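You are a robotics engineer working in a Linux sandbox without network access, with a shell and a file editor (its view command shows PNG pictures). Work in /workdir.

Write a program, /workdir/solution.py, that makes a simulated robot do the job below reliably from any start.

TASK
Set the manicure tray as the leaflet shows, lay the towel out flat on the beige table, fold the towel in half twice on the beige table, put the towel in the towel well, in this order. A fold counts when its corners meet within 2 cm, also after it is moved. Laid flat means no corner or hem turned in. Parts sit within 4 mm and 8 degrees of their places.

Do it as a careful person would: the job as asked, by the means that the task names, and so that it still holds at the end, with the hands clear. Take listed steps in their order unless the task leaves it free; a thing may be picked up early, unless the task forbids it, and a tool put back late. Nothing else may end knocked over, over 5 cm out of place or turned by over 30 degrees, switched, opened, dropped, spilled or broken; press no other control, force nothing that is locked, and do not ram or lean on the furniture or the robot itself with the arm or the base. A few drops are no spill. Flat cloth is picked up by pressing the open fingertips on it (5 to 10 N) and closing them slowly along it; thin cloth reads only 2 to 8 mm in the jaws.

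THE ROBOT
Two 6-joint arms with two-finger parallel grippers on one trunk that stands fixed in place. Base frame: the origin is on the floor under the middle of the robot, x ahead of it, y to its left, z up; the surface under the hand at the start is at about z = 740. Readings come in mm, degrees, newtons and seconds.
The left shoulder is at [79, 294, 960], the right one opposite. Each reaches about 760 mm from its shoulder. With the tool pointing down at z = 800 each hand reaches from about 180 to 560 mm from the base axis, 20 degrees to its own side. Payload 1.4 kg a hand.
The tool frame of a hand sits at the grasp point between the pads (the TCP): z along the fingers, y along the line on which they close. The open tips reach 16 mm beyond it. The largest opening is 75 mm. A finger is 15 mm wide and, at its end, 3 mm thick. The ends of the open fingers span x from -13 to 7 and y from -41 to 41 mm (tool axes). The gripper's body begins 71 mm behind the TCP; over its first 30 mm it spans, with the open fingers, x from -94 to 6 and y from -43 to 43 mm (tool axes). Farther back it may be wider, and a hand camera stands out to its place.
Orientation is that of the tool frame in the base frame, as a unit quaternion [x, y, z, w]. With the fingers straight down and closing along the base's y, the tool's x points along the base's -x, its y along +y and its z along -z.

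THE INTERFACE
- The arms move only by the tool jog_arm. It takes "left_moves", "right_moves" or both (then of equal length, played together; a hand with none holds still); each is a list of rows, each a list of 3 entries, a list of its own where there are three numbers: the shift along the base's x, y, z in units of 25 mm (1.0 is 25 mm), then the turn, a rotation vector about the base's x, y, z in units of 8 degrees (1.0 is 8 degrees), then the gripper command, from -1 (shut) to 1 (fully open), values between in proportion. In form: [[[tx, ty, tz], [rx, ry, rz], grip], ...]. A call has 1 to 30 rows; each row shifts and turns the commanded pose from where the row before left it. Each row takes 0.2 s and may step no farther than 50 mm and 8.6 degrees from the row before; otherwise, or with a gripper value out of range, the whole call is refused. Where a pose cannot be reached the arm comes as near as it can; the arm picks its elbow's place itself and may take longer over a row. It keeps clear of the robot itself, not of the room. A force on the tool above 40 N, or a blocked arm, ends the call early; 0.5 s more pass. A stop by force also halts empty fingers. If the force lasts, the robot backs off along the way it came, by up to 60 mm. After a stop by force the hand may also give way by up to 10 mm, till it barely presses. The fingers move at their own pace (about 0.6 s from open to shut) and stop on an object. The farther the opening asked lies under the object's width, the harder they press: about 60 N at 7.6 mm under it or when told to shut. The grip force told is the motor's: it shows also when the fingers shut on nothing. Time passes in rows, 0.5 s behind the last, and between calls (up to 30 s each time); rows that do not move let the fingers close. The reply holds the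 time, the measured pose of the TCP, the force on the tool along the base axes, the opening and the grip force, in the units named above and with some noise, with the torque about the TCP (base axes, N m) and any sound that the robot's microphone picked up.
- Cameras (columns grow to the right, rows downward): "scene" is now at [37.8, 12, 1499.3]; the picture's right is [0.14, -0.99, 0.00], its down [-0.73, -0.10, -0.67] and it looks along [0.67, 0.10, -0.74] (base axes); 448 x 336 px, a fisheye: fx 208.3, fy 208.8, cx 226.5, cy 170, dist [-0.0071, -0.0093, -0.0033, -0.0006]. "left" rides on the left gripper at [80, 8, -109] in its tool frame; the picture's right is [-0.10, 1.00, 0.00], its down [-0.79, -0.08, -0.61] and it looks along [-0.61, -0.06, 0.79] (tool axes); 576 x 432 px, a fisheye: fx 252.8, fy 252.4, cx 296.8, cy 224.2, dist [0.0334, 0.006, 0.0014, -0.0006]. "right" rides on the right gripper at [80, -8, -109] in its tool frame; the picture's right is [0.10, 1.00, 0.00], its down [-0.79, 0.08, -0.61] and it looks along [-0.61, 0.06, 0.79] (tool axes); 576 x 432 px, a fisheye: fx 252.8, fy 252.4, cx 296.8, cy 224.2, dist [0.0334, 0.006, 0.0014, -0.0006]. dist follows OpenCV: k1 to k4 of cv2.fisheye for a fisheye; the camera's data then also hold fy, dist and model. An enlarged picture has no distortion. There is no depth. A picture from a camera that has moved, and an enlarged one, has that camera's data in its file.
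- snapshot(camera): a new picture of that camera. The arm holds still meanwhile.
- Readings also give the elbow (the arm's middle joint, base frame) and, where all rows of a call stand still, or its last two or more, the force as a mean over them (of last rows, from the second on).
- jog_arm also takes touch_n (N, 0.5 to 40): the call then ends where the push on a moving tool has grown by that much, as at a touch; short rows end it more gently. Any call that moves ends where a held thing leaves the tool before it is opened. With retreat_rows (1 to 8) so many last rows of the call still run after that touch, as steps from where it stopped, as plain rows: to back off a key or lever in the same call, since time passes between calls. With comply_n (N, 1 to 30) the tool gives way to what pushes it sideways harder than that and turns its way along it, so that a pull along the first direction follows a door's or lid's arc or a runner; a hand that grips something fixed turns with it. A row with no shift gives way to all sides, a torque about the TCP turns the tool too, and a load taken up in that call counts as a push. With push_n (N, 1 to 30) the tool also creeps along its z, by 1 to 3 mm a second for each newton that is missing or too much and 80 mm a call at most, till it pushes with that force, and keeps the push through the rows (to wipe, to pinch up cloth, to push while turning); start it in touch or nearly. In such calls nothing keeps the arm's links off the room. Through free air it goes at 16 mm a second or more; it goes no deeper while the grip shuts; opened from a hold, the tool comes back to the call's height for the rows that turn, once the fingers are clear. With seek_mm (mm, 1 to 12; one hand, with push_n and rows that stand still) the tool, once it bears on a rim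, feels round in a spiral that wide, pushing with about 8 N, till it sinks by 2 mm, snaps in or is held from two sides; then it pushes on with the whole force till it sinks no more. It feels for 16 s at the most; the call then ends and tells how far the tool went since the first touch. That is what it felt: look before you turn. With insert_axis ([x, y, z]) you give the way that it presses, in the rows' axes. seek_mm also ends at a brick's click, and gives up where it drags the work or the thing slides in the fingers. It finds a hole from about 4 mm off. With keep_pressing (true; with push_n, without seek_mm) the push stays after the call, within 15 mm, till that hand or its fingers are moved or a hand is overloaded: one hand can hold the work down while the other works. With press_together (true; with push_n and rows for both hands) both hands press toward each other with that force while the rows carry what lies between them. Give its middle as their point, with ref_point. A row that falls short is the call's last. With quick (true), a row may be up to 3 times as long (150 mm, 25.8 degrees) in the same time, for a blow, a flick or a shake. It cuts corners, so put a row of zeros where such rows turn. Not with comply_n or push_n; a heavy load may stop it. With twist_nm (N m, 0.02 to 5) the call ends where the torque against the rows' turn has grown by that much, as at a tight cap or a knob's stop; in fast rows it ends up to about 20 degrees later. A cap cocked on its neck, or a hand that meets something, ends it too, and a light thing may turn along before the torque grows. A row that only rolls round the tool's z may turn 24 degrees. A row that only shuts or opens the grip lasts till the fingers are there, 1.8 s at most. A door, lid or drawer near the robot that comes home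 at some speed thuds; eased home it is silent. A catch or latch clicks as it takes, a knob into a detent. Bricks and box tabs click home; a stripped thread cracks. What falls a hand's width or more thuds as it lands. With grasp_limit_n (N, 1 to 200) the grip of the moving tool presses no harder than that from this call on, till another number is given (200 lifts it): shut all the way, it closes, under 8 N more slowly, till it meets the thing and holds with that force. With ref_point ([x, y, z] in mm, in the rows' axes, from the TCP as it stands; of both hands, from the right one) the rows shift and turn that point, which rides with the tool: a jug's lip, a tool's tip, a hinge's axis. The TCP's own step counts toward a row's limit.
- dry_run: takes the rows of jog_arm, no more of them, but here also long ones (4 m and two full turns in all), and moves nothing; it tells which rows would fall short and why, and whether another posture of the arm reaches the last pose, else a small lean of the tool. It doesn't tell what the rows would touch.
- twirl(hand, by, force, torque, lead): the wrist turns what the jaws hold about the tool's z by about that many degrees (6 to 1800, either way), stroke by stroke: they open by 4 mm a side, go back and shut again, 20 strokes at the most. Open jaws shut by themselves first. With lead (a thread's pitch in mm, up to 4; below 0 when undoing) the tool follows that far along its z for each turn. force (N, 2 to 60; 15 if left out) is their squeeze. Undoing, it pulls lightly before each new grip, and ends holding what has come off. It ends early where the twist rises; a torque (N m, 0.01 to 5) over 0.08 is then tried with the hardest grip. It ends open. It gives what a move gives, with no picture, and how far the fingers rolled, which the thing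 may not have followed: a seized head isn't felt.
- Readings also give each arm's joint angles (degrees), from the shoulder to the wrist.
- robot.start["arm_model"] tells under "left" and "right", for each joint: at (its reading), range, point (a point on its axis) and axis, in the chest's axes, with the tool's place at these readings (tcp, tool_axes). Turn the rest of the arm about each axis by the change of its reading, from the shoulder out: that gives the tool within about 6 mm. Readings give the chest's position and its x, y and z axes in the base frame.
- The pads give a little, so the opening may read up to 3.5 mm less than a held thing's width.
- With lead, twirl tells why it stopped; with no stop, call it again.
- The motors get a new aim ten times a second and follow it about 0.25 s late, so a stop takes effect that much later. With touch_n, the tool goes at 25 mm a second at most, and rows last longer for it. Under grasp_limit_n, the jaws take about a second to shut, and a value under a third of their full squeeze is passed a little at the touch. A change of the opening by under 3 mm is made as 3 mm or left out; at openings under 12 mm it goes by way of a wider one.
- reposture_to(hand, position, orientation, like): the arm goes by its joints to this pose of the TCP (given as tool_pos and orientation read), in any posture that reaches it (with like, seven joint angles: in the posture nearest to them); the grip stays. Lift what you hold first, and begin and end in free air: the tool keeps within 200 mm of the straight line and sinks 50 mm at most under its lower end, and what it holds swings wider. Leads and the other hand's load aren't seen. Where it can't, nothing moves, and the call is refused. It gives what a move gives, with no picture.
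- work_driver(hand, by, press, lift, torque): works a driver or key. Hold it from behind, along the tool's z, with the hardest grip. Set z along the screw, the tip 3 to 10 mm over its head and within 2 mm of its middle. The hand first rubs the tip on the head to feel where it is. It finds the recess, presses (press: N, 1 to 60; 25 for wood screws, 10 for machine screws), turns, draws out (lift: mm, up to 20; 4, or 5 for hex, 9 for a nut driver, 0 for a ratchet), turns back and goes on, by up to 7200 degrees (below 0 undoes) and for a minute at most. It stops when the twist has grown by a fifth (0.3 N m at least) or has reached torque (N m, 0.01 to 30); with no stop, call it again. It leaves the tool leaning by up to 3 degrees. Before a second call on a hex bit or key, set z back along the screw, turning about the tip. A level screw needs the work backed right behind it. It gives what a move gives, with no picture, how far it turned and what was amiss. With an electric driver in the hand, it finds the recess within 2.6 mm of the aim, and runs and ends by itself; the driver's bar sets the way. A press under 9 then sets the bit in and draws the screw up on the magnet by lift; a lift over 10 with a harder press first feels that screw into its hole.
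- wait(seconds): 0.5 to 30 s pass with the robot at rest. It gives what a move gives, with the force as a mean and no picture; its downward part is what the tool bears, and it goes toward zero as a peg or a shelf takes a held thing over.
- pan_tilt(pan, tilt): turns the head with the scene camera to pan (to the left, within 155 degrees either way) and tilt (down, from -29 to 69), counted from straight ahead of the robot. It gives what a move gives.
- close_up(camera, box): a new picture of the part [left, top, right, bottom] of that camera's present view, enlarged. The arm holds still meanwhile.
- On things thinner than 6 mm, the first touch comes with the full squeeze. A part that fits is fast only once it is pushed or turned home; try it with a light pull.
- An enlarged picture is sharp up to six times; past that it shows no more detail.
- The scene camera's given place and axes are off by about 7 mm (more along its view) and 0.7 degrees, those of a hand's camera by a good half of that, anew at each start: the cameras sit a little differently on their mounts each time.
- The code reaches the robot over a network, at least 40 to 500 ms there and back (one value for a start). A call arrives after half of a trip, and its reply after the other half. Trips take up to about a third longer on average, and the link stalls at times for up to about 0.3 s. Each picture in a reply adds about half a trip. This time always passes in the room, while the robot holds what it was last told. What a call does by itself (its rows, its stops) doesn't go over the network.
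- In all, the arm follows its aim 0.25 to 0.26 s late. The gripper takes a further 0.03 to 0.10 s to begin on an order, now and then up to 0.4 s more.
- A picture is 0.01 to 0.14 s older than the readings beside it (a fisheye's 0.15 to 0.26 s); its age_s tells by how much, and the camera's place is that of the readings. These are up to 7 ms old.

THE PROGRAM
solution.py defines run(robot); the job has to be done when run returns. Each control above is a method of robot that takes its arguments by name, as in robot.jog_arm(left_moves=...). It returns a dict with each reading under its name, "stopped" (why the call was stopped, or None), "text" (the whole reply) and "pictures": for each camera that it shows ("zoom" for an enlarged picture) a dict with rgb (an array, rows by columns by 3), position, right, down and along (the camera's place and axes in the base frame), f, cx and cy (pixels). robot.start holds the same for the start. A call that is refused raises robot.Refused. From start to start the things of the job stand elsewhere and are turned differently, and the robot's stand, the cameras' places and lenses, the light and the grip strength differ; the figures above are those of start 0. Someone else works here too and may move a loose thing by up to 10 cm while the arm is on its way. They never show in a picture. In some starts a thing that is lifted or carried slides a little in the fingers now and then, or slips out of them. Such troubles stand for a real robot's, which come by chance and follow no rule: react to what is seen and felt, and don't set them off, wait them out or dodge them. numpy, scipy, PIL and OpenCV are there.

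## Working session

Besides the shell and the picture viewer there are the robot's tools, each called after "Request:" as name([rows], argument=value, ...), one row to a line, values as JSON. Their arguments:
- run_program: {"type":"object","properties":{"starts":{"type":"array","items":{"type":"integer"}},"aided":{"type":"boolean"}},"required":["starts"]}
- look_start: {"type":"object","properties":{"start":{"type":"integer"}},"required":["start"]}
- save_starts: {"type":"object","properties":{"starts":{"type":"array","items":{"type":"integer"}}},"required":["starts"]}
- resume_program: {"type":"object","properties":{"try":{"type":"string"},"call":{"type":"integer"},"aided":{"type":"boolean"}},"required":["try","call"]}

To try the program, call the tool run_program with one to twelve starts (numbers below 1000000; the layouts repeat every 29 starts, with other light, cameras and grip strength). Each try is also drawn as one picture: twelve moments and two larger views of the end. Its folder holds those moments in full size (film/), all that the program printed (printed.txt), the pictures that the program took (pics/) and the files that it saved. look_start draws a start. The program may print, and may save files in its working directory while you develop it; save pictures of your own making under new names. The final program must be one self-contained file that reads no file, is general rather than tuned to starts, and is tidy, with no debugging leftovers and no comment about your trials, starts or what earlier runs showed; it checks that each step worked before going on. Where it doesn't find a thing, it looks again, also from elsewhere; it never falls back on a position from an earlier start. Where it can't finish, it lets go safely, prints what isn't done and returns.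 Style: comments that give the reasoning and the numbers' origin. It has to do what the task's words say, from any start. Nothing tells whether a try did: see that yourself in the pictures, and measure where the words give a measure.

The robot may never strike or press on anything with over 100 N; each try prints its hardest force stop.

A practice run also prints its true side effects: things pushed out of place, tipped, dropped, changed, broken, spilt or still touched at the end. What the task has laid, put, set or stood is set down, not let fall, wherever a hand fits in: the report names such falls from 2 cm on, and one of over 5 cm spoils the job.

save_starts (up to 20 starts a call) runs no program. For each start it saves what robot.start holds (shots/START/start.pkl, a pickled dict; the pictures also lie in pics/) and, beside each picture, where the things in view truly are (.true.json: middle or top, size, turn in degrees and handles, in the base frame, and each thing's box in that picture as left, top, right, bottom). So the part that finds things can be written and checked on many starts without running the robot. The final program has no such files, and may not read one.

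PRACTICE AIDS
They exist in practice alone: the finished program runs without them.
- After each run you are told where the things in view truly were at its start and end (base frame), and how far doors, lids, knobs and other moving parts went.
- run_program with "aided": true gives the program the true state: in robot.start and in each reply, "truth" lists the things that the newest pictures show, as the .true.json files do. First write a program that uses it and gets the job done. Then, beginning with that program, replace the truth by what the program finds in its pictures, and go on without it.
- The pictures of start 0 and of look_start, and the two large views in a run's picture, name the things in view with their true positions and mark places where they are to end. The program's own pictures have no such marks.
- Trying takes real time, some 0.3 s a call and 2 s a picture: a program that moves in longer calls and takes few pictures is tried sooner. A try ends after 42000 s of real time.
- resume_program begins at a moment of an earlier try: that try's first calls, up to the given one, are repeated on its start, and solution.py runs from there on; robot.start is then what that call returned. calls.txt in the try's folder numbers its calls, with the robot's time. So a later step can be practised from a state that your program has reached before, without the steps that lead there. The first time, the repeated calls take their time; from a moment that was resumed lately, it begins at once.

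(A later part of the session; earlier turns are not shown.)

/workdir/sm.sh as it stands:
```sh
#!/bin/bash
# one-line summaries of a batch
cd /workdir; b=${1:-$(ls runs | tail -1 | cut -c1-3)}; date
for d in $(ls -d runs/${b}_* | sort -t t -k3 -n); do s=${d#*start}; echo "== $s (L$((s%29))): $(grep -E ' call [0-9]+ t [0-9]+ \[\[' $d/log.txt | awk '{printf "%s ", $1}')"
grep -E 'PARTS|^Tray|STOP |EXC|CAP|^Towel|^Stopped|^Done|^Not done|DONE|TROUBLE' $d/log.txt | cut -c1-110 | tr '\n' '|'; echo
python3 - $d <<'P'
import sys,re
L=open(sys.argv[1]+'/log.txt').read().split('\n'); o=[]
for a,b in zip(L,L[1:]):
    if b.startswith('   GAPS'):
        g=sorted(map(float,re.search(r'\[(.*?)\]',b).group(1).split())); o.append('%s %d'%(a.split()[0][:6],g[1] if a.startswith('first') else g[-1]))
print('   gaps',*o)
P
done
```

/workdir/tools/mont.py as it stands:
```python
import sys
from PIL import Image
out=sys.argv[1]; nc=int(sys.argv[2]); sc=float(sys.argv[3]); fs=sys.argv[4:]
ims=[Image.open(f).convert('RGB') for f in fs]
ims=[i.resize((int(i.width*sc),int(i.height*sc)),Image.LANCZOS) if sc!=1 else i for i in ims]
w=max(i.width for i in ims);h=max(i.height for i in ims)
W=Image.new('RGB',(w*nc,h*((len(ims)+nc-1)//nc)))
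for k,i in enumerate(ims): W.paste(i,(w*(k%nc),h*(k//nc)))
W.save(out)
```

Request:
run_program(starts=[23,25,27,10,13,18,1,4,7,15,20,22], aided=true)

```text
start 23: the program ran to its end; ended at 594 s after 275 calls; force stops 2, the hardest at 52 N; side effects: none; picture: runs/080_start23/film.png
truly, at the start (base frame, mm): manicure tray middle [447.0, -110.0, 752.0], turned 94.0 degrees; hand lotion bottle middle [472.0, -544.0, 789.0], turned 45.0 degrees; cleanser bottle middle [474.0, -248.0, 767.0], turned 3.0 degrees; shine block middle [595.0, -433.0, 782.0], turned 70.0 degrees; salon file middle [523.0, -316.0, 805.0], turned -90.0 degrees; soaking cup middle [398.0, -305.0, 769.0], turned -140.0 degrees; cuticle cream jar middle [321.0, -356.0, 770.0], turned -57.0 degrees; dappen pot middle [405.0, -472.0, 758.0], turned -9.0 degrees; cuticle pusher middle [375.0, -395.0, 806.0], turned -90.0 degrees; towel middle [467.0, 146.0, 762.0], its own corners [[543.0, 227.0, 744.0], [473.0, 155.0, 743.0], [320.0, 69.0, 748.0], [493.0, 229.0, 750.0]], 30% lying open; beige table top [627.0, -490.0, 740.0], turned -90.0 degrees; towel well top [509.0, -106.0, 746.0], turned 94.0 degrees; manicure board middle [410.0, -355.0, 754.0], turned -90.0 degrees
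truly, at the end (base frame, mm): manicure tray middle [447.0, -110.0, 752.0], turned 94.0 degrees; hand lotion bottle middle [472.0, -544.0, 789.0], turned 45.0 degrees; cleanser bottle middle [474.0, -248.0, 767.0], turned 3.0 degrees; shine block middle [595.0, -433.0, 782.0], turned 70.0 degrees; salon file middle [523.0, -316.0, 805.0], turned -90.0 degrees; soaking cup middle [398.0, -305.0, 769.0], turned -140.0 degrees; cuticle cream jar middle [321.0, -356.0, 770.0], turned -57.0 degrees; dappen pot middle [405.0, -472.0, 758.0], turned -9.0 degrees; cuticle pusher middle [375.0, -395.0, 806.0], turned -90.0 degrees; towel middle [514.0, -109.0, 760.0], its own corners [[589.0, -176.0, 762.0], [586.0, -177.0, 753.0], [578.0, -171.0, 749.0], [579.0, -181.0, 769.0]], 27% lying open; beige table top [627.0, -490.0, 740.0], turned -90.0 degrees; towel well top [509.0, -106.0, 746.0], turned 94.0 degrees

start 25: the program ran to its end; ended at 455 s after 207 calls; force stops 0; side effects: none; picture: runs/080_start25/film.png
truly, at the start (base frame, mm): manicure tray middle [508.0, -10.0, 752.0], turned -1.0 degrees; hand lotion bottle middle [351.0, -535.0, 789.0], turned 96.0 degrees; cleanser bottle middle [530.0, -276.0, 790.0], turned 29.0 degrees; shine block middle [528.0, -445.0, 752.0], turned 0.0 degrees; salon file middle [573.0, -265.0, 805.0], turned -90.0 degrees; soaking cup middle [312.0, -436.0, 761.0], turned -35.0 degrees; cuticle cream jar middle [379.0, -240.0, 770.0], turned 88.0 degrees; dappen pot middle [612.0, -430.0, 758.0], turned -22.0 degrees; cuticle pusher middle [425.0, -345.0, 806.0], turned -90.0 degrees; towel middle [517.0, 248.0, 763.0], its own corners [[613.0, 309.0, 744.0], [527.0, 258.0, 743.0], [357.0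, 207.0, 747.0], [568.0, 321.0, 763.0]], 29% lying open; beige table top [678.0, -440.0, 740.0], turned -90.0 degrees; towel well top [507.0, -72.0, 746.0], turned -1.0 degrees; manicure board middle [460.0, -305.0, 754.0], turned -90.0 degrees
truly, at the end (base frame, mm): manicure tray middle [507.0, -35.0, 752.0], turned -2.0 degrees; hand lotion bottle middle [351.0, -535.0, 789.0], turned 96.0 degrees; cleanser bottle middle [530.0, -276.0, 790.0], turned 29.0 degrees; shine block middle [528.0, -445.0, 752.0], turned 0.0 degrees; salon file middle [573.0, -265.0, 805.0], turned -90.0 degrees; soaking cup middle [312.0, -436.0, 761.0], turned -35.0 degrees; cuticle cream jar middle [379.0, -240.0, 770.0], turned 88.0 degrees; dappen pot middle [612.0, -430.0, 758.0], turned -22.0 degrees; cuticle pusher middle [425.0, -345.0, 806.0], turned -90.0 degrees; towel middle [499.0, -82.0, 759.0], its own corners [[570.0, -148.0, 754.0], [581.0, -153.0, 760.0], [577.0, -135.0, 773.0], [579.0, -137.0, 749.0]], 27% lying open; beige table top [678.0, -440.0, 740.0], turned -90.0 degrees; towel well top [505.0, -97.0, 746.0], turned -2.0 degrees

start 27: the program ran to its end; ended at 380 s after 209 calls; force stops 0; side effects: none; picture: runs/080_start27/film.png
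truly, at the start (base frame, mm): manicure tray middle [474.0, 87.0, 752.0], turned 167.0 degrees; hand lotion bottle middle [510.0, -317.0, 789.0], turned -122.0 degrees; cleanser bottle middle [662.0, -239.0, 773.0], turned 134.0 degrees; shine block middle [542.0, -227.0, 790.0], turned -79.0 degrees; salon file middle [573.0, -165.0, 805.0], turned -90.0 degrees; soaking cup middle [495.0, -163.0, 769.0], turned 79.0 degrees; cuticle cream jar middle [469.0, -470.0, 762.0], turned -138.0 degrees; dappen pot middle [322.0, -364.0, 758.0], turned -81.0 degrees; cuticle pusher middle [425.0, -245.0, 806.0], turned -90.0 degrees; towel middle [535.0, 285.0, 766.0], its own corners [[618.0, 357.0, 744.0], [541.0, 293.0, 743.0], [395.0, 209.0, 754.0], [563.0, 351.0, 743.0]], 26% lying open; beige table top [677.0, -340.0, 740.0], turned -90.0 degrees; towel well top [488.0, 148.0, 746.0], turned 167.0 degrees; manicure board middle [460.0, -205.0, 754.0], turned -90.0 degrees
truly, at the end (base frame, mm): manicure tray middle [468.0, 58.0, 752.0], turned 167.0 degrees; hand lotion bottle middle [510.0, -317.0, 789.0], turned -122.0 degrees; cleanser bottle middle [662.0, -239.0, 773.0], turned 134.0 degrees; shine block middle [542.0, -227.0, 790.0], turned -79.0 degrees; salon file middle [573.0, -165.0, 805.0], turned -90.0 degrees; soaking cup middle [495.0, -163.0, 769.0], turned 79.0 degrees; cuticle cream jar middle [469.0, -470.0, 762.0], turned -138.0 degrees; dappen pot middle [322.0, -364.0, 758.0], turned -81.0 degrees; cuticle pusher middle [425.0, -245.0, 806.0], turned -90.0 degrees; towel middle [485.0, 122.0, 760.0], its own corners [[555.0, 64.0, 749.0], [544.0, 53.0, 778.0], [546.0, 38.0, 770.0], [554.0, 52.0, 756.0]], 27% lying open; beige table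 top [677.0, -340.0, 740.0], turned -90.0 degrees; towel well top [482.0, 119.0, 746.0], turned 167.0 degrees

start 10: the program ran to its end; ended at 701 s after 324 calls; force stops 0; side effects: none; picture: runs/080_start10/film.png
truly, at the start (base frame, mm): manicure tray middle [421.0, -88.0, 752.0], turned -79.0 degrees; hand lotion bottle middle [588.0, -526.0, 789.0], turned -62.0 degrees; cleanser bottle middle [578.0, -263.0, 755.0], turned -74.0 degrees; shine block middle [342.0, -317.0, 790.0], turned -7.0 degrees; salon file middle [496.0, -290.0, 805.0], turned -83.0 degrees; soaking cup middle [285.0, -442.0, 766.0], turned 34.0 degrees; cuticle cream jar middle [556.0, -364.0, 767.0], turned -107.0 degrees; dappen pot middle [487.0, -487.0, 758.0], turned 48.0 degrees; cuticle pusher middle [358.0, -386.0, 806.0], turned -83.0 degrees; towel middle [487.0, 195.0, 761.0], its own corners [[583.0, 252.0, 746.0], [495.0, 203.0, 742.0], [325.0, 166.0, 751.0], [539.0, 282.0, 748.0]], 32% lying open; beige table top [627.0, -490.0, 740.0], turned -90.0 degrees; towel well top [360.0, -100.0, 746.0], turned -79.0 degrees; manicure board middle [388.0, -342.0, 754.0], turned -83.0 degrees
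truly, at the end (base frame, mm): manicure tray middle [423.0, -112.0, 752.0], turned -75.0 degrees; hand lotion bottle middle [588.0, -526.0, 789.0], turned -62.0 degrees; cleanser bottle middle [578.0, -263.0, 755.0], turned -74.0 degrees; shine block middle [342.0, -317.0, 790.0], turned -7.0 degrees; salon file middle [496.0, -290.0, 805.0], turned -83.0 degrees; soaking cup middle [285.0, -442.0, 766.0], turned 34.0 degrees; cuticle cream jar middle [556.0, -364.0, 767.0], turned -107.0 degrees; dappen pot middle [487.0, -487.0, 758.0], turned 48.0 degrees; cuticle pusher middle [358.0, -386.0, 806.0], turned -83.0 degrees; towel middle [366.0, 232.0, 748.0], its own corners [[488.0, 154.0, 743.0], [281.0, 66.0, 744.0], [500.0, 263.0, 743.0], [309.0, 422.0, 760.0]], 55% lying open; beige table top [627.0, -490.0, 740.0], turned -90.0 degrees; towel well top [363.0, -129.0, 746.0], turned -75.0 degrees

start 13: the program ran to its end; ended at 729 s after 317 calls; force stops 0; side effects: none; picture: runs/080_start13/film.png
truly, at the start (base frame, mm): manicure tray middle [429.0, -88.0, 752.0], turned 179.0 degrees; hand lotion bottle middle [619.0, -229.0, 789.0], turned 171.0 degrees; cleanser bottle middle [653.0, -424.0, 782.0], turned 52.0 degrees; shine block middle [709.0, -484.0, 782.0], turned 43.0 degrees; salon file middle [573.0, -315.0, 805.0], turned -90.0 degrees; soaking cup middle [492.0, -391.0, 769.0], turned -89.0 degrees; cuticle cream jar middle [293.0, -311.0, 766.0], turned -96.0 degrees; dappen pot middle [472.0, -488.0, 758.0], turned -34.0 degrees; cuticle pusher middle [425.0, -395.0, 806.0], turned -90.0 degrees; towel middle [480.0, 211.0, 762.0], its own corners [[578.0, 265.0, 745.0], [489.0, 219.0, 743.0],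 [322.0, 187.0, 769.0], [538.0, 294.0, 750.0]], 31% lying open; beige table top [677.0, -490.0, 740.0], turned -90.0 degrees; towel well top [430.0, -26.0, 746.0], turned 179.0 degrees; manicure board middle [460.0, -355.0, 754.0], turned -90.0 degrees
truly, at the end (base frame, mm): manicure tray middle [430.0, -116.0, 752.0], turned 179.0 degrees; hand lotion bottle middle [619.0, -229.0, 789.0], turned 171.0 degrees; cleanser bottle middle [653.0, -424.0, 782.0], turned 52.0 degrees; shine block middle [709.0, -484.0, 782.0], turned 43.0 degrees; salon file middle [573.0, -315.0, 805.0], turned -90.0 degrees; soaking cup middle [492.0, -391.0, 769.0], turned -89.0 degrees; cuticle cream jar middle [293.0, -311.0, 766.0], turned -96.0 degrees; dappen pot middle [472.0, -488.0, 758.0], turned -34.0 degrees; cuticle pusher middle [425.0, -395.0, 806.0], turned -90.0 degrees; towel middle [478.0, 207.0, 755.0], its own corners [[320.0, 135.0, 750.0], [557.0, 195.0, 770.0], [631.0, 257.0, 743.0], [459.0, 205.0, 743.0]], 37% lying open; beige table top [677.0, -490.0, 740.0], turned -90.0 degrees; towel well top [432.0, -54.0, 746.0], turned 179.0 degrees

start 18: the program ran to its end; ended at 749 s after 325 calls; force stops 0; side effects: none; picture: runs/080_start18/film.png
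truly, at the start (base frame, mm): manicure tray middle [425.0, -77.0, 752.0], turned -103.0 degrees; hand lotion bottle middle [530.0, -460.0, 789.0], turned -111.0 degrees; cleanser bottle middle [460.0, -417.0, 790.0], turned 121.0 degrees; shine block middle [532.0, -572.0, 782.0], turned 28.0 degrees; salon file middle [523.0, -315.0, 805.0], turned -90.0 degrees; soaking cup middle [311.0, -520.0, 761.0], turned 170.0 degrees; cuticle cream jar middle [288.0, -353.0, 770.0], turned 35.0 degrees; dappen pot middle [369.0, -349.0, 766.0], turned 149.0 degrees; cuticle pusher middle [375.0, -395.0, 806.0], turned -90.0 degrees; towel middle [462.0, 127.0, 763.0], its own corners [[563.0, 184.0, 745.0], [471.0, 140.0, 743.0], [302.0, 109.0, 747.0], [510.0, 202.0, 755.0]], 26% lying open; beige table top [627.0, -490.0, 740.0], turned -90.0 degrees; towel well top [364.0, -63.0, 746.0], turned -103.0 degrees; manicure board middle [410.0, -355.0, 754.0], turned -90.0 degrees
truly, at the end (base frame, mm): manicure tray middle [431.0, -105.0, 752.0], turned -99.0 degrees; hand lotion bottle middle [530.0, -460.0, 789.0], turned -111.0 degrees; cleanser bottle middle [460.0, -417.0, 790.0], turned 121.0 degrees; shine block middle [532.0, -572.0, 782.0], turned 28.0 degrees; salon file middle [523.0, -315.0, 805.0], turned -90.0 degrees; soaking cup middle [311.0, -520.0, 761.0], turned 170.0 degrees; cuticle cream jar middle [288.0, -353.0, 770.0], turned 35.0 degrees; dappen pot middle [369.0, -349.0, 766.0], turned 149.0 degrees; cuticle pusher middle [375.0, -395.0, 806.0], turned -90.0 degrees; towel middle [414.0, 195.0, 743.0], its own corners [[251.0, 329.0, 743.0], [242.0, 76.0, 744.0], [575.0, 59.0, 744.0], [585.0, 316.0, 743.0]], 100% lying open; beige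 table top [627.0, -490.0, 740.0], turned -90.0 degrees; towel well top [370.0, -95.0, 746.0], turned -99.0 degrees

start 1: the program ran to its end; ended at 349 s after 158 calls; force stops 0; side effects: none; picture: runs/080_start1/film.png
truly, at the start (base frame, mm): manicure tray middle [385.0, -49.0, 752.0], turned -91.0 degrees; hand lotion bottle middle [468.0, -427.0, 758.0], turned 4.0 degrees; cleanser bottle middle [348.0, -471.0, 782.0], turned -127.0 degrees; shine block middle [304.0, -408.0, 782.0], turned -79.0 degrees; salon file middle [524.0, -246.0, 805.0], turned -88.0 degrees; soaking cup middle [529.0, -316.0, 769.0], turned 127.0 degrees; cuticle cream jar middle [515.0, -491.0, 762.0], turned 22.0 degrees; dappen pot middle [458.0, -296.0, 766.0], turned -3.0 degrees; cuticle pusher middle [379.0, -332.0, 806.0], turned -88.0 degrees; towel middle [475.0, 195.0, 764.0], its own corners [[572.0, 256.0, 744.0], [485.0, 208.0, 743.0], [319.0, 156.0, 749.0], [517.0, 267.0, 763.0]], 25% lying open; beige table top [627.0, -440.0, 740.0], turned -90.0 degrees; towel well top [324.0, -47.0, 746.0], turned -91.0 degrees; manicure board middle [413.0, -290.0, 754.0], turned -88.0 degrees
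truly, at the end (base frame, mm): manicure tray middle [385.0, -49.0, 752.0], turned -91.0 degrees; hand lotion bottle middle [468.0, -427.0, 758.0], turned 4.0 degrees; cleanser bottle middle [348.0, -471.0, 782.0], turned -127.0 degrees; shine block middle [304.0, -408.0, 782.0], turned -79.0 degrees; salon file middle [524.0, -246.0, 805.0], turned -88.0 degrees; soaking cup middle [529.0, -316.0, 769.0], turned 127.0 degrees; cuticle cream jar middle [515.0, -491.0, 762.0], turned 22.0 degrees; dappen pot middle [458.0, -296.0, 766.0], turned -3.0 degrees; cuticle pusher middle [379.0, -332.0, 806.0], turned -88.0 degrees; towel middle [327.0, -51.0, 759.0], its own corners [[259.0, -126.0, 754.0], [264.0, -128.0, 768.0], [261.0, -113.0, 771.0], [272.0, -131.0, 749.0]], 26% lying open; beige table top [627.0, -440.0, 740.0], turned -90.0 degrees; towel well top [324.0, -47.0, 746.0], turned -91.0 degrees

start 4: the program ran to its end; ended at 750 s after 317 calls; force stops 0; side effects: none; picture: runs/080_start4/film.png
truly, at the start (base frame, mm): manicure tray middle [420.0, 2.0, 752.0], turned 10.0 degrees; hand lotion bottle middle [451.0, -221.0, 797.0], turned -139.0 degrees; cleanser bottle middle [594.0, -242.0, 782.0], turned 164.0 degrees; shine block middle [661.0, -406.0, 782.0], turned 22.0 degrees; salon file middle [523.0, -215.0, 805.0], turned -90.0 degrees; soaking cup middle [275.0, -407.0, 761.0], turned 89.0 degrees; cuticle cream jar middle [233.0, -214.0, 762.0], turned 139.0 degrees; dappen pot middle [445.0, -460.0, 758.0], turned -32.0 degrees; cuticle pusher middle [375.0, -295.0, 806.0], turned -90.0 degrees; towel middle [439.0, 218.0, 766.0], its own corners [[526.0, 285.0, 743.0], [445.0, 223.0, 743.0], [290.0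, 164.0, 743.0], [474.0, 290.0, 749.0]], 25% lying open; beige table top [627.0, -390.0, 740.0], turned -90.0 degrees; towel well top [431.0, -59.0, 746.0], turned 10.0 degrees; manicure board middle [410.0, -255.0, 754.0], turned -90.0 degrees
truly, at the end (base frame, mm): manicure tray middle [423.0, -5.0, 752.0], turned 11.0 degrees; hand lotion bottle middle [451.0, -221.0, 797.0], turned -139.0 degrees; cleanser bottle middle [594.0, -242.0, 782.0], turned 164.0 degrees; shine block middle [661.0, -406.0, 782.0], turned 22.0 degrees; salon file middle [523.0, -215.0, 805.0], turned -90.0 degrees; soaking cup middle [275.0, -407.0, 761.0], turned 89.0 degrees; cuticle cream jar middle [233.0, -214.0, 762.0], turned 139.0 degrees; dappen pot middle [445.0, -460.0, 758.0], turned -32.0 degrees; cuticle pusher middle [375.0, -295.0, 806.0], turned -90.0 degrees; towel middle [502.0, 316.0, 749.0], its own corners [[441.0, 486.0, 748.0], [483.0, 452.0, 751.0], [477.0, 263.0, 754.0], [388.0, 249.0, 758.0]], 52% lying open; beige table top [627.0, -390.0, 740.0], turned -90.0 degrees; towel well top [435.0, -66.0, 746.0], turned 11.0 degrees

start 7: the program ran to its end; ended at 504 s after 221 calls; force stops 0; side effects: none; picture: runs/080_start7/film.png
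truly, at the start (base frame, mm): manicure tray middle [424.0, 35.0, 752.0], turned -157.0 degrees; hand lotion bottle middle [531.0, -418.0, 789.0], turned 126.0 degrees; cleanser bottle middle [388.0, -378.0, 755.0], turned 1.0 degrees; shine block middle [341.0, -256.0, 790.0], turned 56.0 degrees; salon file middle [523.0, -215.0, 805.0], turned -90.0 degrees; soaking cup middle [272.0, -341.0, 766.0], turned -170.0 degrees; cuticle cream jar middle [461.0, -367.0, 762.0], turned -144.0 degrees; dappen pot middle [293.0, -261.0, 766.0], turned -168.0 degrees; cuticle pusher middle [375.0, -295.0, 806.0], turned -90.0 degrees; towel middle [515.0, 238.0, 768.0], its own corners [[599.0, 310.0, 744.0], [519.0, 248.0, 743.0], [372.0, 165.0, 763.0], [547.0, 315.0, 751.0]], 23% lying open; beige table top [627.0, -390.0, 740.0], turned -90.0 degrees; towel well top [400.0, 92.0, 746.0], turned -157.0 degrees; manicure board middle [410.0, -255.0, 754.0], turned -90.0 degrees
truly, at the end (base frame, mm): manicure tray middle [433.0, 12.0, 752.0], turned -156.0 degrees; hand lotion bottle middle [531.0, -418.0, 789.0], turned 126.0 degrees; cleanser bottle middle [388.0, -378.0, 755.0], turned 1.0 degrees; shine block middle [341.0, -256.0, 790.0], turned 56.0 degrees; salon file middle [523.0, -215.0, 805.0], turned -90.0 degrees; soaking cup middle [272.0, -341.0, 766.0], turned -170.0 degrees; cuticle cream jar middle [461.0, -367.0, 762.0], turned -144.0 degrees; dappen pot middle [293.0, -261.0, 766.0], turned -168.0 degrees; cuticle pusher middle [375.0, -295.0, 806.0], turned -90.0 degrees; towel middle [407.0, 75.0, 760.0], its own corners [[504.0, 51.0, 752.0], [507.0, 63.0, 758.0], [496.0, 62.0, 782.0], [506.0, 62.0, 749.0]], 26% lying open; beige table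 top [627.0, -390.0, 740.0], turned -90.0 degrees; towel well top [408.0, 69.0, 746.0], turned -156.0 degrees

start 15: the program ran to its end; ended at 444 s after 206 calls; force stops 0; side effects: none; picture: runs/080_start15/film.png
truly, at the start (base frame, mm): manicure tray middle [456.0, -40.0, 752.0], turned -102.0 degrees; hand lotion bottle middle [530.0, -504.0, 789.0], turned -154.0 degrees; cleanser bottle middle [588.0, -462.0, 782.0], turned 166.0 degrees; shine block middle [291.0, -218.0, 782.0], turned 171.0 degrees; salon file middle [573.0, -265.0, 805.0], turned -90.0 degrees; soaking cup middle [290.0, -340.0, 765.0], turned 88.0 degrees; cuticle cream jar middle [330.0, -469.0, 762.0], turned -130.0 degrees; dappen pot middle [623.0, -513.0, 758.0], turned -5.0 degrees; cuticle pusher middle [425.0, -345.0, 806.0], turned -90.0 degrees; towel middle [457.0, 189.0, 764.0], its own corners [[532.0, 274.0, 744.0], [463.0, 201.0, 743.0], [313.0, 115.0, 753.0], [486.0, 270.0, 750.0]], 27% lying open; beige table top [677.0, -440.0, 740.0], turned -90.0 degrees; towel well top [395.0, -27.0, 746.0], turned -102.0 degrees; manicure board middle [460.0, -305.0, 754.0], turned -90.0 degrees
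truly, at the end (base frame, mm): manicure tray middle [456.0, -61.0, 752.0], turned -99.0 degrees; hand lotion bottle middle [530.0, -504.0, 789.0], turned -154.0 degrees; cleanser bottle middle [588.0, -462.0, 782.0], turned 166.0 degrees; shine block middle [291.0, -218.0, 782.0], turned 171.0 degrees; salon file middle [573.0, -265.0, 805.0], turned -90.0 degrees; soaking cup middle [290.0, -340.0, 765.0], turned 88.0 degrees; cuticle cream jar middle [330.0, -469.0, 762.0], turned -130.0 degrees; cuticle pusher middle [425.0, -345.0, 806.0], turned -90.0 degrees; towel middle [401.0, -58.0, 761.0], its own corners [[325.0, -113.0, 758.0], [321.0, -128.0, 764.0], [331.0, -119.0, 788.0], [346.0, -118.0, 749.0]], 26% lying open; beige table top [677.0, -440.0, 740.0], turned -90.0 degrees; towel well top [395.0, -52.0, 746.0], turned -99.0 degrees

start 20: the program ran to its end; ended at 331 s after 165 calls; force stops 0; side effects: none; picture: runs/080_start20/film.png
truly, at the start (base frame, mm): manicure tray middle [403.0, -81.0, 752.0], turned -90.0 degrees; hand lotion bottle middle [260.0, -513.0, 789.0], turned -160.0 degrees; cleanser bottle middle [472.0, -444.0, 782.0], turned 25.0 degrees; shine block middle [578.0, -254.0, 752.0], turned -91.0 degrees; salon file middle [480.0, -262.0, 805.0], turned -93.0 degrees; soaking cup middle [233.0, -302.0, 769.0], turned 103.0 degrees; cuticle cream jar middle [334.0, -239.0, 770.0], turned 161.0 degrees; dappen pot middle [407.0, -491.0, 758.0], turned 145.0 degrees; cuticle pusher middle [328.0, -334.0, 806.0], turned -93.0 degrees; towel middle [388.0, 264.0, 763.0], its own corners [[501.0, 276.0, 743.0], [397.0, 267.0, 742.0], [236.0, 285.0, 750.0], [458.0, 327.0, 747.0]], 31% lying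 open; beige table top [577.0, -440.0, 740.0], turned -90.0 degrees; towel well top [341.0, -80.0, 746.0], turned -90.0 degrees; manicure board middle [365.0, -296.0, 754.0], turned -93.0 degrees
truly, at the end (base frame, mm): manicure tray middle [403.0, -81.0, 752.0], turned -90.0 degrees; hand lotion bottle middle [260.0, -513.0, 789.0], turned -160.0 degrees; cleanser bottle middle [472.0, -444.0, 782.0], turned 25.0 degrees; shine block middle [578.0, -254.0, 752.0], turned -91.0 degrees; salon file middle [480.0, -262.0, 805.0], turned -93.0 degrees; soaking cup middle [233.0, -302.0, 769.0], turned 103.0 degrees; cuticle cream jar middle [334.0, -239.0, 770.0], turned 161.0 degrees; dappen pot middle [407.0, -491.0, 758.0], turned 145.0 degrees; cuticle pusher middle [328.0, -334.0, 806.0], turned -93.0 degrees; towel middle [347.0, -89.0, 761.0], its own corners [[412.0, -163.0, 766.0], [412.0, -159.0, 751.0], [405.0, -153.0, 749.0], [395.0, -166.0, 774.0]], 25% lying open; beige table top [577.0, -440.0, 740.0], turned -90.0 degrees; towel well top [341.0, -80.0, 746.0], turned -90.0 degrees

start 22: the program ran to its end; ended at 417 s after 203 calls; force stops 0; side effects: none; picture: runs/080_start22/film.png
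truly, at the start (base frame, mm): manicure tray middle [429.0, 1.0, 752.0], turned -78.0 degrees; hand lotion bottle middle [345.0, -239.0, 797.0], turned 155.0 degrees; cleanser bottle middle [467.0, -278.0, 790.0], turned 128.0 degrees; shine block middle [521.0, -263.0, 790.0], turned -128.0 degrees; salon file middle [523.0, -215.0, 805.0], turned -90.0 degrees; soaking cup middle [466.0, -390.0, 761.0], turned -24.0 degrees; cuticle cream jar middle [368.0, -500.0, 762.0], turned -49.0 degrees; dappen pot middle [353.0, -432.0, 758.0], turned 95.0 degrees; cuticle pusher middle [375.0, -295.0, 806.0], turned -90.0 degrees; towel middle [407.0, 314.0, 763.0], its own corners [[507.0, 364.0, 745.0], [414.0, 324.0, 743.0], [244.0, 303.0, 753.0], [460.0, 383.0, 750.0]], 26% lying open; beige table top [627.0, -390.0, 740.0], turned -90.0 degrees; towel well top [369.0, -12.0, 746.0], turned -78.0 degrees; manicure board middle [410.0, -255.0, 754.0], turned -90.0 degrees
truly, at the end (base frame, mm): manicure tray middle [432.0, -20.0, 752.0], turned -74.0 degrees; hand lotion bottle middle [345.0, -239.0, 797.0], turned 155.0 degrees; cleanser bottle middle [467.0, -278.0, 790.0], turned 128.0 degrees; shine block middle [521.0, -263.0, 790.0], turned -128.0 degrees; salon file middle [523.0, -215.0, 805.0], turned -90.0 degrees; soaking cup middle [466.0, -390.0, 761.0], turned -24.0 degrees; cuticle cream jar middle [368.0, -500.0, 762.0], turned -49.0 degrees; dappen pot middle [353.0, -432.0, 758.0], turned 95.0 degrees; cuticle pusher middle [375.0, -295.0, 806.0], turned -90.0 degrees; towel middle [375.0, -42.0, 760.0], its own corners [[461.0, -96.0, 757.0], [458.0, -92.0, 752.0], [450.0, -86.0, 749.0], [447.0, -103.0, 763.0]], 26% lying open; beige table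 top [627.0, -390.0, 740.0], turned -90.0 degrees; towel well top [373.0, -37.0, 746.0], turned -74.0 degrees
```

```bash
cd /workdir && ./sm.sh && python tools/deltas.py 080; python tools/fold2.py 080; grep -c DROPPED runs/080_*/log.txt
```

```text
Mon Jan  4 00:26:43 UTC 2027
== 1 (L1): None turn_over lay_flat first_fold second_fold put_in_well 
DONE|
   gaps first_ 19 second 14 put_in 21
== 4 (L4): None turn_over turn_over turn_over turn_over turn_over draw_corner lay_across lay_across turn_over 
  STOP the arm stopped: stopped in row 6 (right hand): the held thing left the tool; the commanded pose is now|Towel: the arm stopped: stopped in row 6 (right hand): the held thing left the tool; the commanded pose is now|  STOP the arm stopped: stopped in row 15 (right hand): the held thing left the tool; the commanded pose is no|Towel: the arm stopped: stopped in row 15 (right hand): the held thing left the tool; the commanded pose is no|TROUBLE cap|
   gaps
== 7 (L7): None turn_over lay_flat smooth first_fold second_fold put_in_well 
DONE|
   gaps first_ 14 second 9 put_in 14
== 10 (L10): None turn_over lay_flat first_fold second_fold draw_corner lay_across lay_flat draw_corner lay_across 
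TROUBLE cap|
   gaps first_ 10 second 16
== 13 (L13): None turn_over turn_over turn_over draw_corner lay_across lay_across turn_over draw_out draw_corner 
  STOP the arm stopped: stopped in row 15 (right hand): the held thing left the tool; the commanded pose is no|Towel: the arm stopped: stopped in row 15 (right hand): the held thing left the tool; the commanded pose is no|TROUBLE cap|
   gaps
== 15 (L15): None turn_over lay_flat first_fold second_fold put_in_well 
DONE|
   gaps first_ 21 second 15 put_in 27
== 18 (L18): None turn_over lay_flat first_fold second_fold put_in_well draw_corner lay_across turn_over lay_flat 
TROUBLE cap|
   gaps first_ 13 second 14 put_in 19
== 20 (L20): None turn_over lay_flat first_fold second_fold put_in_well 
DONE|
   gaps first_ 13 second 12 put_in 18
== 22 (L22): None turn_over lay_flat first_fold second_fold put_in_well 
DONE|
   gaps first_ 9 second 11 put_in 17
== 23 (L23): None turn_over lay_flat first_fold lay_flat first_fold second_fold put_in_well put_in_well put_in_well 
  STOP the arm stopped: stopped in row 18 (left hand): the force on the tool passed its limit at 52 N (the rea|Towel: the arm stopped: stopped in row 18 (left hand): the force on the tool passed its limit at 52 N (the rea|  STOP the arm stopped: stopped in row 15 (left hand): the force on the tool passed its limit at 40 N (the rea|Towel: the arm stopped: stopped in row 15 (left hand): the force on the tool passed its limit at 40 N (the rea|DONE|
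   gaps first_ 22 first_ 17 second 10 put_in 12 put_in 11 put_in 12
== 25 (L25): None turn_over lay_flat first_fold second_fold put_in_well 
DONE|
   gaps first_ 16 second 19 put_in 18
== 27 (L27): None shift lay_flat smooth first_fold second_fold put_in_well 
DONE|
   gaps first_ 13 second 19 put_in 28
080:1    [[4,14],[0,6],[7,5]]       [[0,0],[3,2],[11,6]]           14>21/21 turn   87 tilt 0 -> 14.7 miss [-2,4,1] slant 0 yaw -2
080:15   [[5,14],[-5,9],[2,0]]      [[-4,7],[-9,14],[-6,14]]       15>27/22 turn   81 tilt 10 -> 14.1 miss [1,2,4] slant 0 yaw -1
080:18   [[4,6],[-3,8],[2,-5]]      [[10,4],[3,4],[0,1]]           14>19/17 turn   78 tilt 20 -> 13.1 miss [0,2,1] slant 0 yaw -1
080:20   [[3,8],[5,11],[6,2]]       [[-9,-1],[-15,-4],[-19,-11]]   12>18/17 turn   89 tilt 10 -> 11.5 miss [-3,2,2] slant 0 yaw -2
080:22   [[-2,3],[-3,6],[-1,-5]]    [[-6,3],[-10,2],[-14,-3]]      11>17/17 turn  107 tilt 0 -> 14.1 miss [-2,3,1] slant 0 yaw -2
080:25   [[3,13],[-4,19],[6,6]]     [[6,-2],[2,-3],[-4,-8]]        19>18/18 turn  180 tilt 38 -> 13.6 miss [-10,0,-3] slant 7 yaw 7
080:27   [[0,9],[3,19],[7,8]]       [[-1,3],[2,8],[2,5]]           19>28/16 turn  171 tilt 10 -> 12.9 miss [-4,-2,1] slant 0 yaw -2
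080:7    [[3,8],[1,6],[2,0]]        [[3,1],[-3,-6],[7,-4]]          9>14/12 turn -154 tilt 20 -> 14.4 miss [-5,2,0] slant 1 yaw 1
median [[-0.6, 2.0], [-0.5, 1.9], [-1.8, -0.6]] mad [[6.9, 3.5], [5.2, 7.3], [9.4, 9.2]]
080:1      -1    1   -1   -4  -16   -2   -7   -3  -12   34   15   18    0    8    1   14   14
080:10     -1   10    3    1  -13   -2   -8   -7   -6   39    7   10    0    8    1   21   17
080:15     -1   -4   -2   -5  -14   -1   -6    3  -10   35   13   18    0    8    0   23   15
080:18     -1   -3   -1   -6  -16   -2   -8   -1   -7   36    8   12    0    9    1   19   14
080:20      1    3    2   -1  -11   -1   -7   -3  -13   39    9   13    0    8    0   17   11
080:22      1   -1   -1   -5  -14   -2   -9   -4  -12   36    3    9    0    7    0   14   11
080:23      1    2    1   -4  -18   -1   -6   -1  -13   32   10   17    0    8    1   17   10
080:25     -1   -1    6   -3  -15   -2   -7   -1   -0   34   12   16    0    7   11   24   19
080:27     -1    4    9   -1  -14   -2  -11   -8   -6   37    9   13   38    8    2   20   19
080:7      -1   -0   -1   -2  -13   -2   -6   -1   -0   37    9   14    0    7   11   14    9
         side   mu   mv aimu aimv drag drag  d2u  d2v dept    a    b tilt grip slan  a+b  gap
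n 3 mean [  1.    1.4   0.6  -3.4 -14.2  -1.2  -7.   -2.6 -12.5  35.8   7.3  13.
   0.    7.7   0.3  16.   10.9] 
   std [0.  1.7 1.4 1.8 2.9 0.4 1.2 1.  0.7 2.7 3.  3.3 0.  0.4 0.5 1.5 0.5]
n 7 mean [ -1.    1.    1.8  -2.8 -14.4  -1.9  -7.7  -2.5  -6.   35.8  10.2  14.5
   5.4   7.8   3.9  19.4  15.2] 
   std [ 0.   4.5  4.1  2.2  1.3  0.4  1.5  3.5  4.   1.8  2.7  2.9 13.3  0.5
  4.5  3.7  3.3]
mu {'side': np.float64(0.04), 'mu': np.float64(1.0), 'mv': np.float64(0.52), 'aimu': np.float64(0.86), 'aimv': np.float64(0.35), 'dragu': np.float64(0.16), 'dragv': np.float64(-0.31), 'd2u': np.float64(-0.79), 'd2v': np.float64(-0.03), 'depth': np.float64(0.54), 'a': np.float64(-0.24), 'b': np.float64(-0.4), 'tilt': np.float64(0.29), 'grip': np.float64(0.24), 'slant': np.float64(-0.17), 'a+b': np.float64(-0.0), 'gap': np.float64(0.21)}
mv {'side': np.float64(-0.15), 'mu': np.float64(0.52), 'mv': np.float64(1.0), 'aimu': np.float64(0.64), 'aimv': np.float64(0.15), 'dragu': np.float64(-0.15), 'dragv': np.float64(-0.58), 'd2u': np.float64(-0.63), 'd2v': np.float64(0.36), 'depth': np.float64(0.2), 'a': np.float64(-0.02), 'b': np.float64(-0.17), 'tilt': np.float64(0.72), 'grip': np.float64(-0.19), 'slant': np.float64(0.24), 'a+b': np.float64(0.45), 'gap': np.float64(0.68)}
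runs/080_start1/log.txt:0
runs/080_start10/log.txt:0
runs/080_start13/log.txt:0
runs/080_start15/log.txt:0
runs/080_start18/log.txt:0
runs/080_start20/log.txt:0
runs/080_start22/log.txt:0
runs/080_start23/log.txt:1
runs/080_start25/log.txt:2
runs/080_start27/log.txt:0
runs/080_start4/log.txt:0
runs/080_start7/log.txt:1
```

```bash
cd /workdir && cat tools/tpics.py; python tools/mont.py v/m.png 4 1.0 runs/080_start1/t06.png runs/080_start15/t06.png runs/080_start18/t06.png runs/080_start20/t06.png runs/080_start22/t06.png runs/080_start25/t06.png runs/080_start27/t07.png runs/080_start7/t07.png runs/080_start1/t05.png runs/080_start15/t05.png runs/080_start18/t05.png runs/080_start20/t05.png runs/080_start22/t05.png runs/080_start25/t05.png runs/080_start27/t06.png runs/080_start10/t05.png; cat runs/080_start4/log.txt | cut -c1-220
```

```text
# tpics.py out batch start:lastN ...   towel zooms of unaided runs
import sys,glob,json,cv2,numpy as np
rows=[]
for a in sys.argv[3:]:
    s,n=a.split(':'); fs=sorted(glob.glob(f'/workdir/runs/{sys.argv[2]}_start{s}/pics/*_zoom.png'),key=lambda f:int(f.split('/')[-1].split('_')[0])); L=[]
    for f in fs:
        if json.load(open(f[:-3]+'json'))['position'][2]<1400: continue
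        im=cv2.imread(f); c=np.log(im.astype(float)+8); m=np.minimum(c[...,0]-c[...,1],3*(c[...,2]-c[...,1])+.3)>.12
        if m.mean()>.11 and (not L or im.shape!=L[-1][1].shape or np.abs(cv2.blur(im,(9,9)).astype(float)-cv2.blur(L[-1][1],(9,9))).mean()>4): L.append((f,im))
    print(s,[f.split('/')[-1][:-9] for f,_ in L][:40])
    lo,hi=(map(int,n.split('/')) if '/' in n else (-int(n),None))
    for f,im in L[lo:hi]:
        k=330/max(im.shape[:2]); im=cv2.resize(im,None,fx=k,fy=k,interpolation=cv2.INTER_AREA); o=np.zeros((330,330,3),np.uint8); o[:im.shape[0],:im.shape[1]]=im; cv2.putText(o,s+' '+f.split('/')[-1][:-9],(3,14),0,.5,(255,255,255),1); rows.append(o)
rows+=[rows[0]*0]*(-len(rows)%4); cv2.imwrite(sys.argv[1],np.vstack([np.hstack(rows[i:i+4]) for i in range(0,len(rows),4)]))
site [240. 192.] 0 fold -1 [290. 216.] 0 202.0 526.0
None call 33 t 39 [[518, 284, 743], [437, 222, 743], [282, 163, 744], [466, 289, 749]] open 0.25 top 813.0 sides [102 165 223  52] area 225 rect [276. 122.]
 pinch left [449.8 248.5] L 2 op 58.0 cost 50 yaw 56 tilt 30 -> 6.4
 pinch right [333.5 183. ] L 1 op 54.0 cost 20 yaw 57 tilt 30 -> 6.4
turn_over call 64 t 128 [[298, 441, 746], [323, 188, 743], [487, 187, 770], [486, 425, 748]] open 0.72 top 779.0 sides [254 166 239 188] area 631 rect [268. 264.]
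 pinch left [341.6 431.1] L 1 op 54.0 cost 20 yaw 72 tilt 30 -> 2.4
 pinch right [345.8 213.7] L 0 op 46.0 cost 16 yaw 44 tilt 30 -> 3.6
  STOP the arm stopped: stopped in row 6 (right hand): the held thing left the tool; the commanded pose is now the measured one [('left', [20.0, 10.0, 49.0, -78.0, 23.0, 50.0], {'wall': (43, 131), 'sill': (43, 226), 'arm
Towel: the arm stopped: stopped in row 6 (right hand): the held thing left the tool; the commanded pose is now the measured one
turn_over call 93 t 187 [[296, 446, 747], [309, 197, 744], [482, 189, 773], [487, 428, 749]] open 0.71 top 780.0 sides [249 175 240 191] area 624 rect [269. 262.]
 pinch left [339.7 438.2] L 1 op 54.0 cost 19 yaw -65 tilt 10 -> 4.4
 pinch right [333.9 221.4] L 0 op 46.0 cost 21 yaw 50 tilt 38 -> 0.0
 pinch right [316.4 209.8] L 0 op 53.0 cost 14 yaw 60 tilt 30 -> 3.6
turn_over call 131 t 284 [[479, 455, 756], [484, 214, 752], [321, 189, 743], [295, 445, 745]] open 0.77 top 760.0 sides [241 165 257 184] area 682 rect [272. 266.]
 pinch left [338.1 435.2] L 1 op 54.0 cost 19 yaw 72 tilt 30 -> 3.6
 pinch right [342.1 215.7] L 0 op 46.0 cost 16 yaw 47 tilt 30 -> 5.6
turn_over call 161 t 357 [[312, 442, 744], [334, 186, 746], [491, 201, 759], [477, 440, 754]] open 0.75 top 760.0 sides [257 158 239 165] area 658 rect [260. 266.]
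 pinch left [354.9 431.3] L 1 op 54.0 cost 20 yaw 72 tilt 30 -> 3.6
 pinch right [356.2 214.2] L 0 op 46.0 cost 19 yaw 38 tilt 30 -> 5.2
  STOP the arm stopped: stopped in row 15 (right hand): the held thing left the tool; the commanded pose is now the measured one [('left', [13.0, 3.0, 10.0, -36.0, 33.0, 50.0], {'sill': (30, 59)}), ('right', [58.0, 40.0,
Towel: the arm stopped: stopped in row 15 (right hand): the held thing left the tool; the commanded pose is now the measured one
turn_over call 198 t 448 [[278, 262, 743], [477, 227, 743], [327, 306, 743], [340, 354, 747]] open 0.37 top 790.0 sides [202 169  49 110] area 333 rect [186. 227.]
 pinch left [408.6 414.7] L 0 op 46.0 cost 1 yaw -59 tilt 0 -> 4.8
draw_corner call 217 t 500 [[538, 339, 743], [596, 379, 743], [354, 247, 743], [334, 256, 742]] open 0.43 top 784.0 sides [ 70 275  21 220] area 363 rect [344. 152.]
 pinch left [577.4 342.4] L 1 op 54.0 cost 13 yaw -8 tilt 30 -> 4.0
 pinch right [306.3 243.4] L 0 op 46.0 cost 23 yaw 64 tilt 38 -> 8.4
lay_across call 250 t 579 [[351, 409, 743], [258, 489, 743], [366, 211, 743], [320, 211, 743]] open 0.46 top 797.0 sides [122 298  45 200] area 406 rect [171. 305.]
 pinch left [399.  309.8] L 0 op 46.0 cost 8 yaw 2 tilt 10 -> 6.8
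 pinch right [291.6 221.2] L 0 op 46.0 cost 27 yaw 65 tilt 38 -> 6.4
lay_across call 286 t 666 [[378, 406, 748], [484, 367, 750], [341, 229, 751], [322, 251, 768]] open 0.56 top 800.0 sides [112 198  33 165] area 476 rect [198. 291.]
 pinch left [447.5 383. ] L 1 op 54.0 cost 20 yaw 55 tilt 0 -> 4.8
 pinch right [312.1 206.7] L 1 op 54.0 cost 28 yaw 40 tilt 20 -> 6.4
turn_over call 317 t 749 [[434, 485, 748], [476, 451, 751], [469, 262, 754], [380, 248, 758]] open 0.52 top 793.0 sides [ 54 189  90 243] area 453 rect [184. 285.]
TROUBLE cap
```

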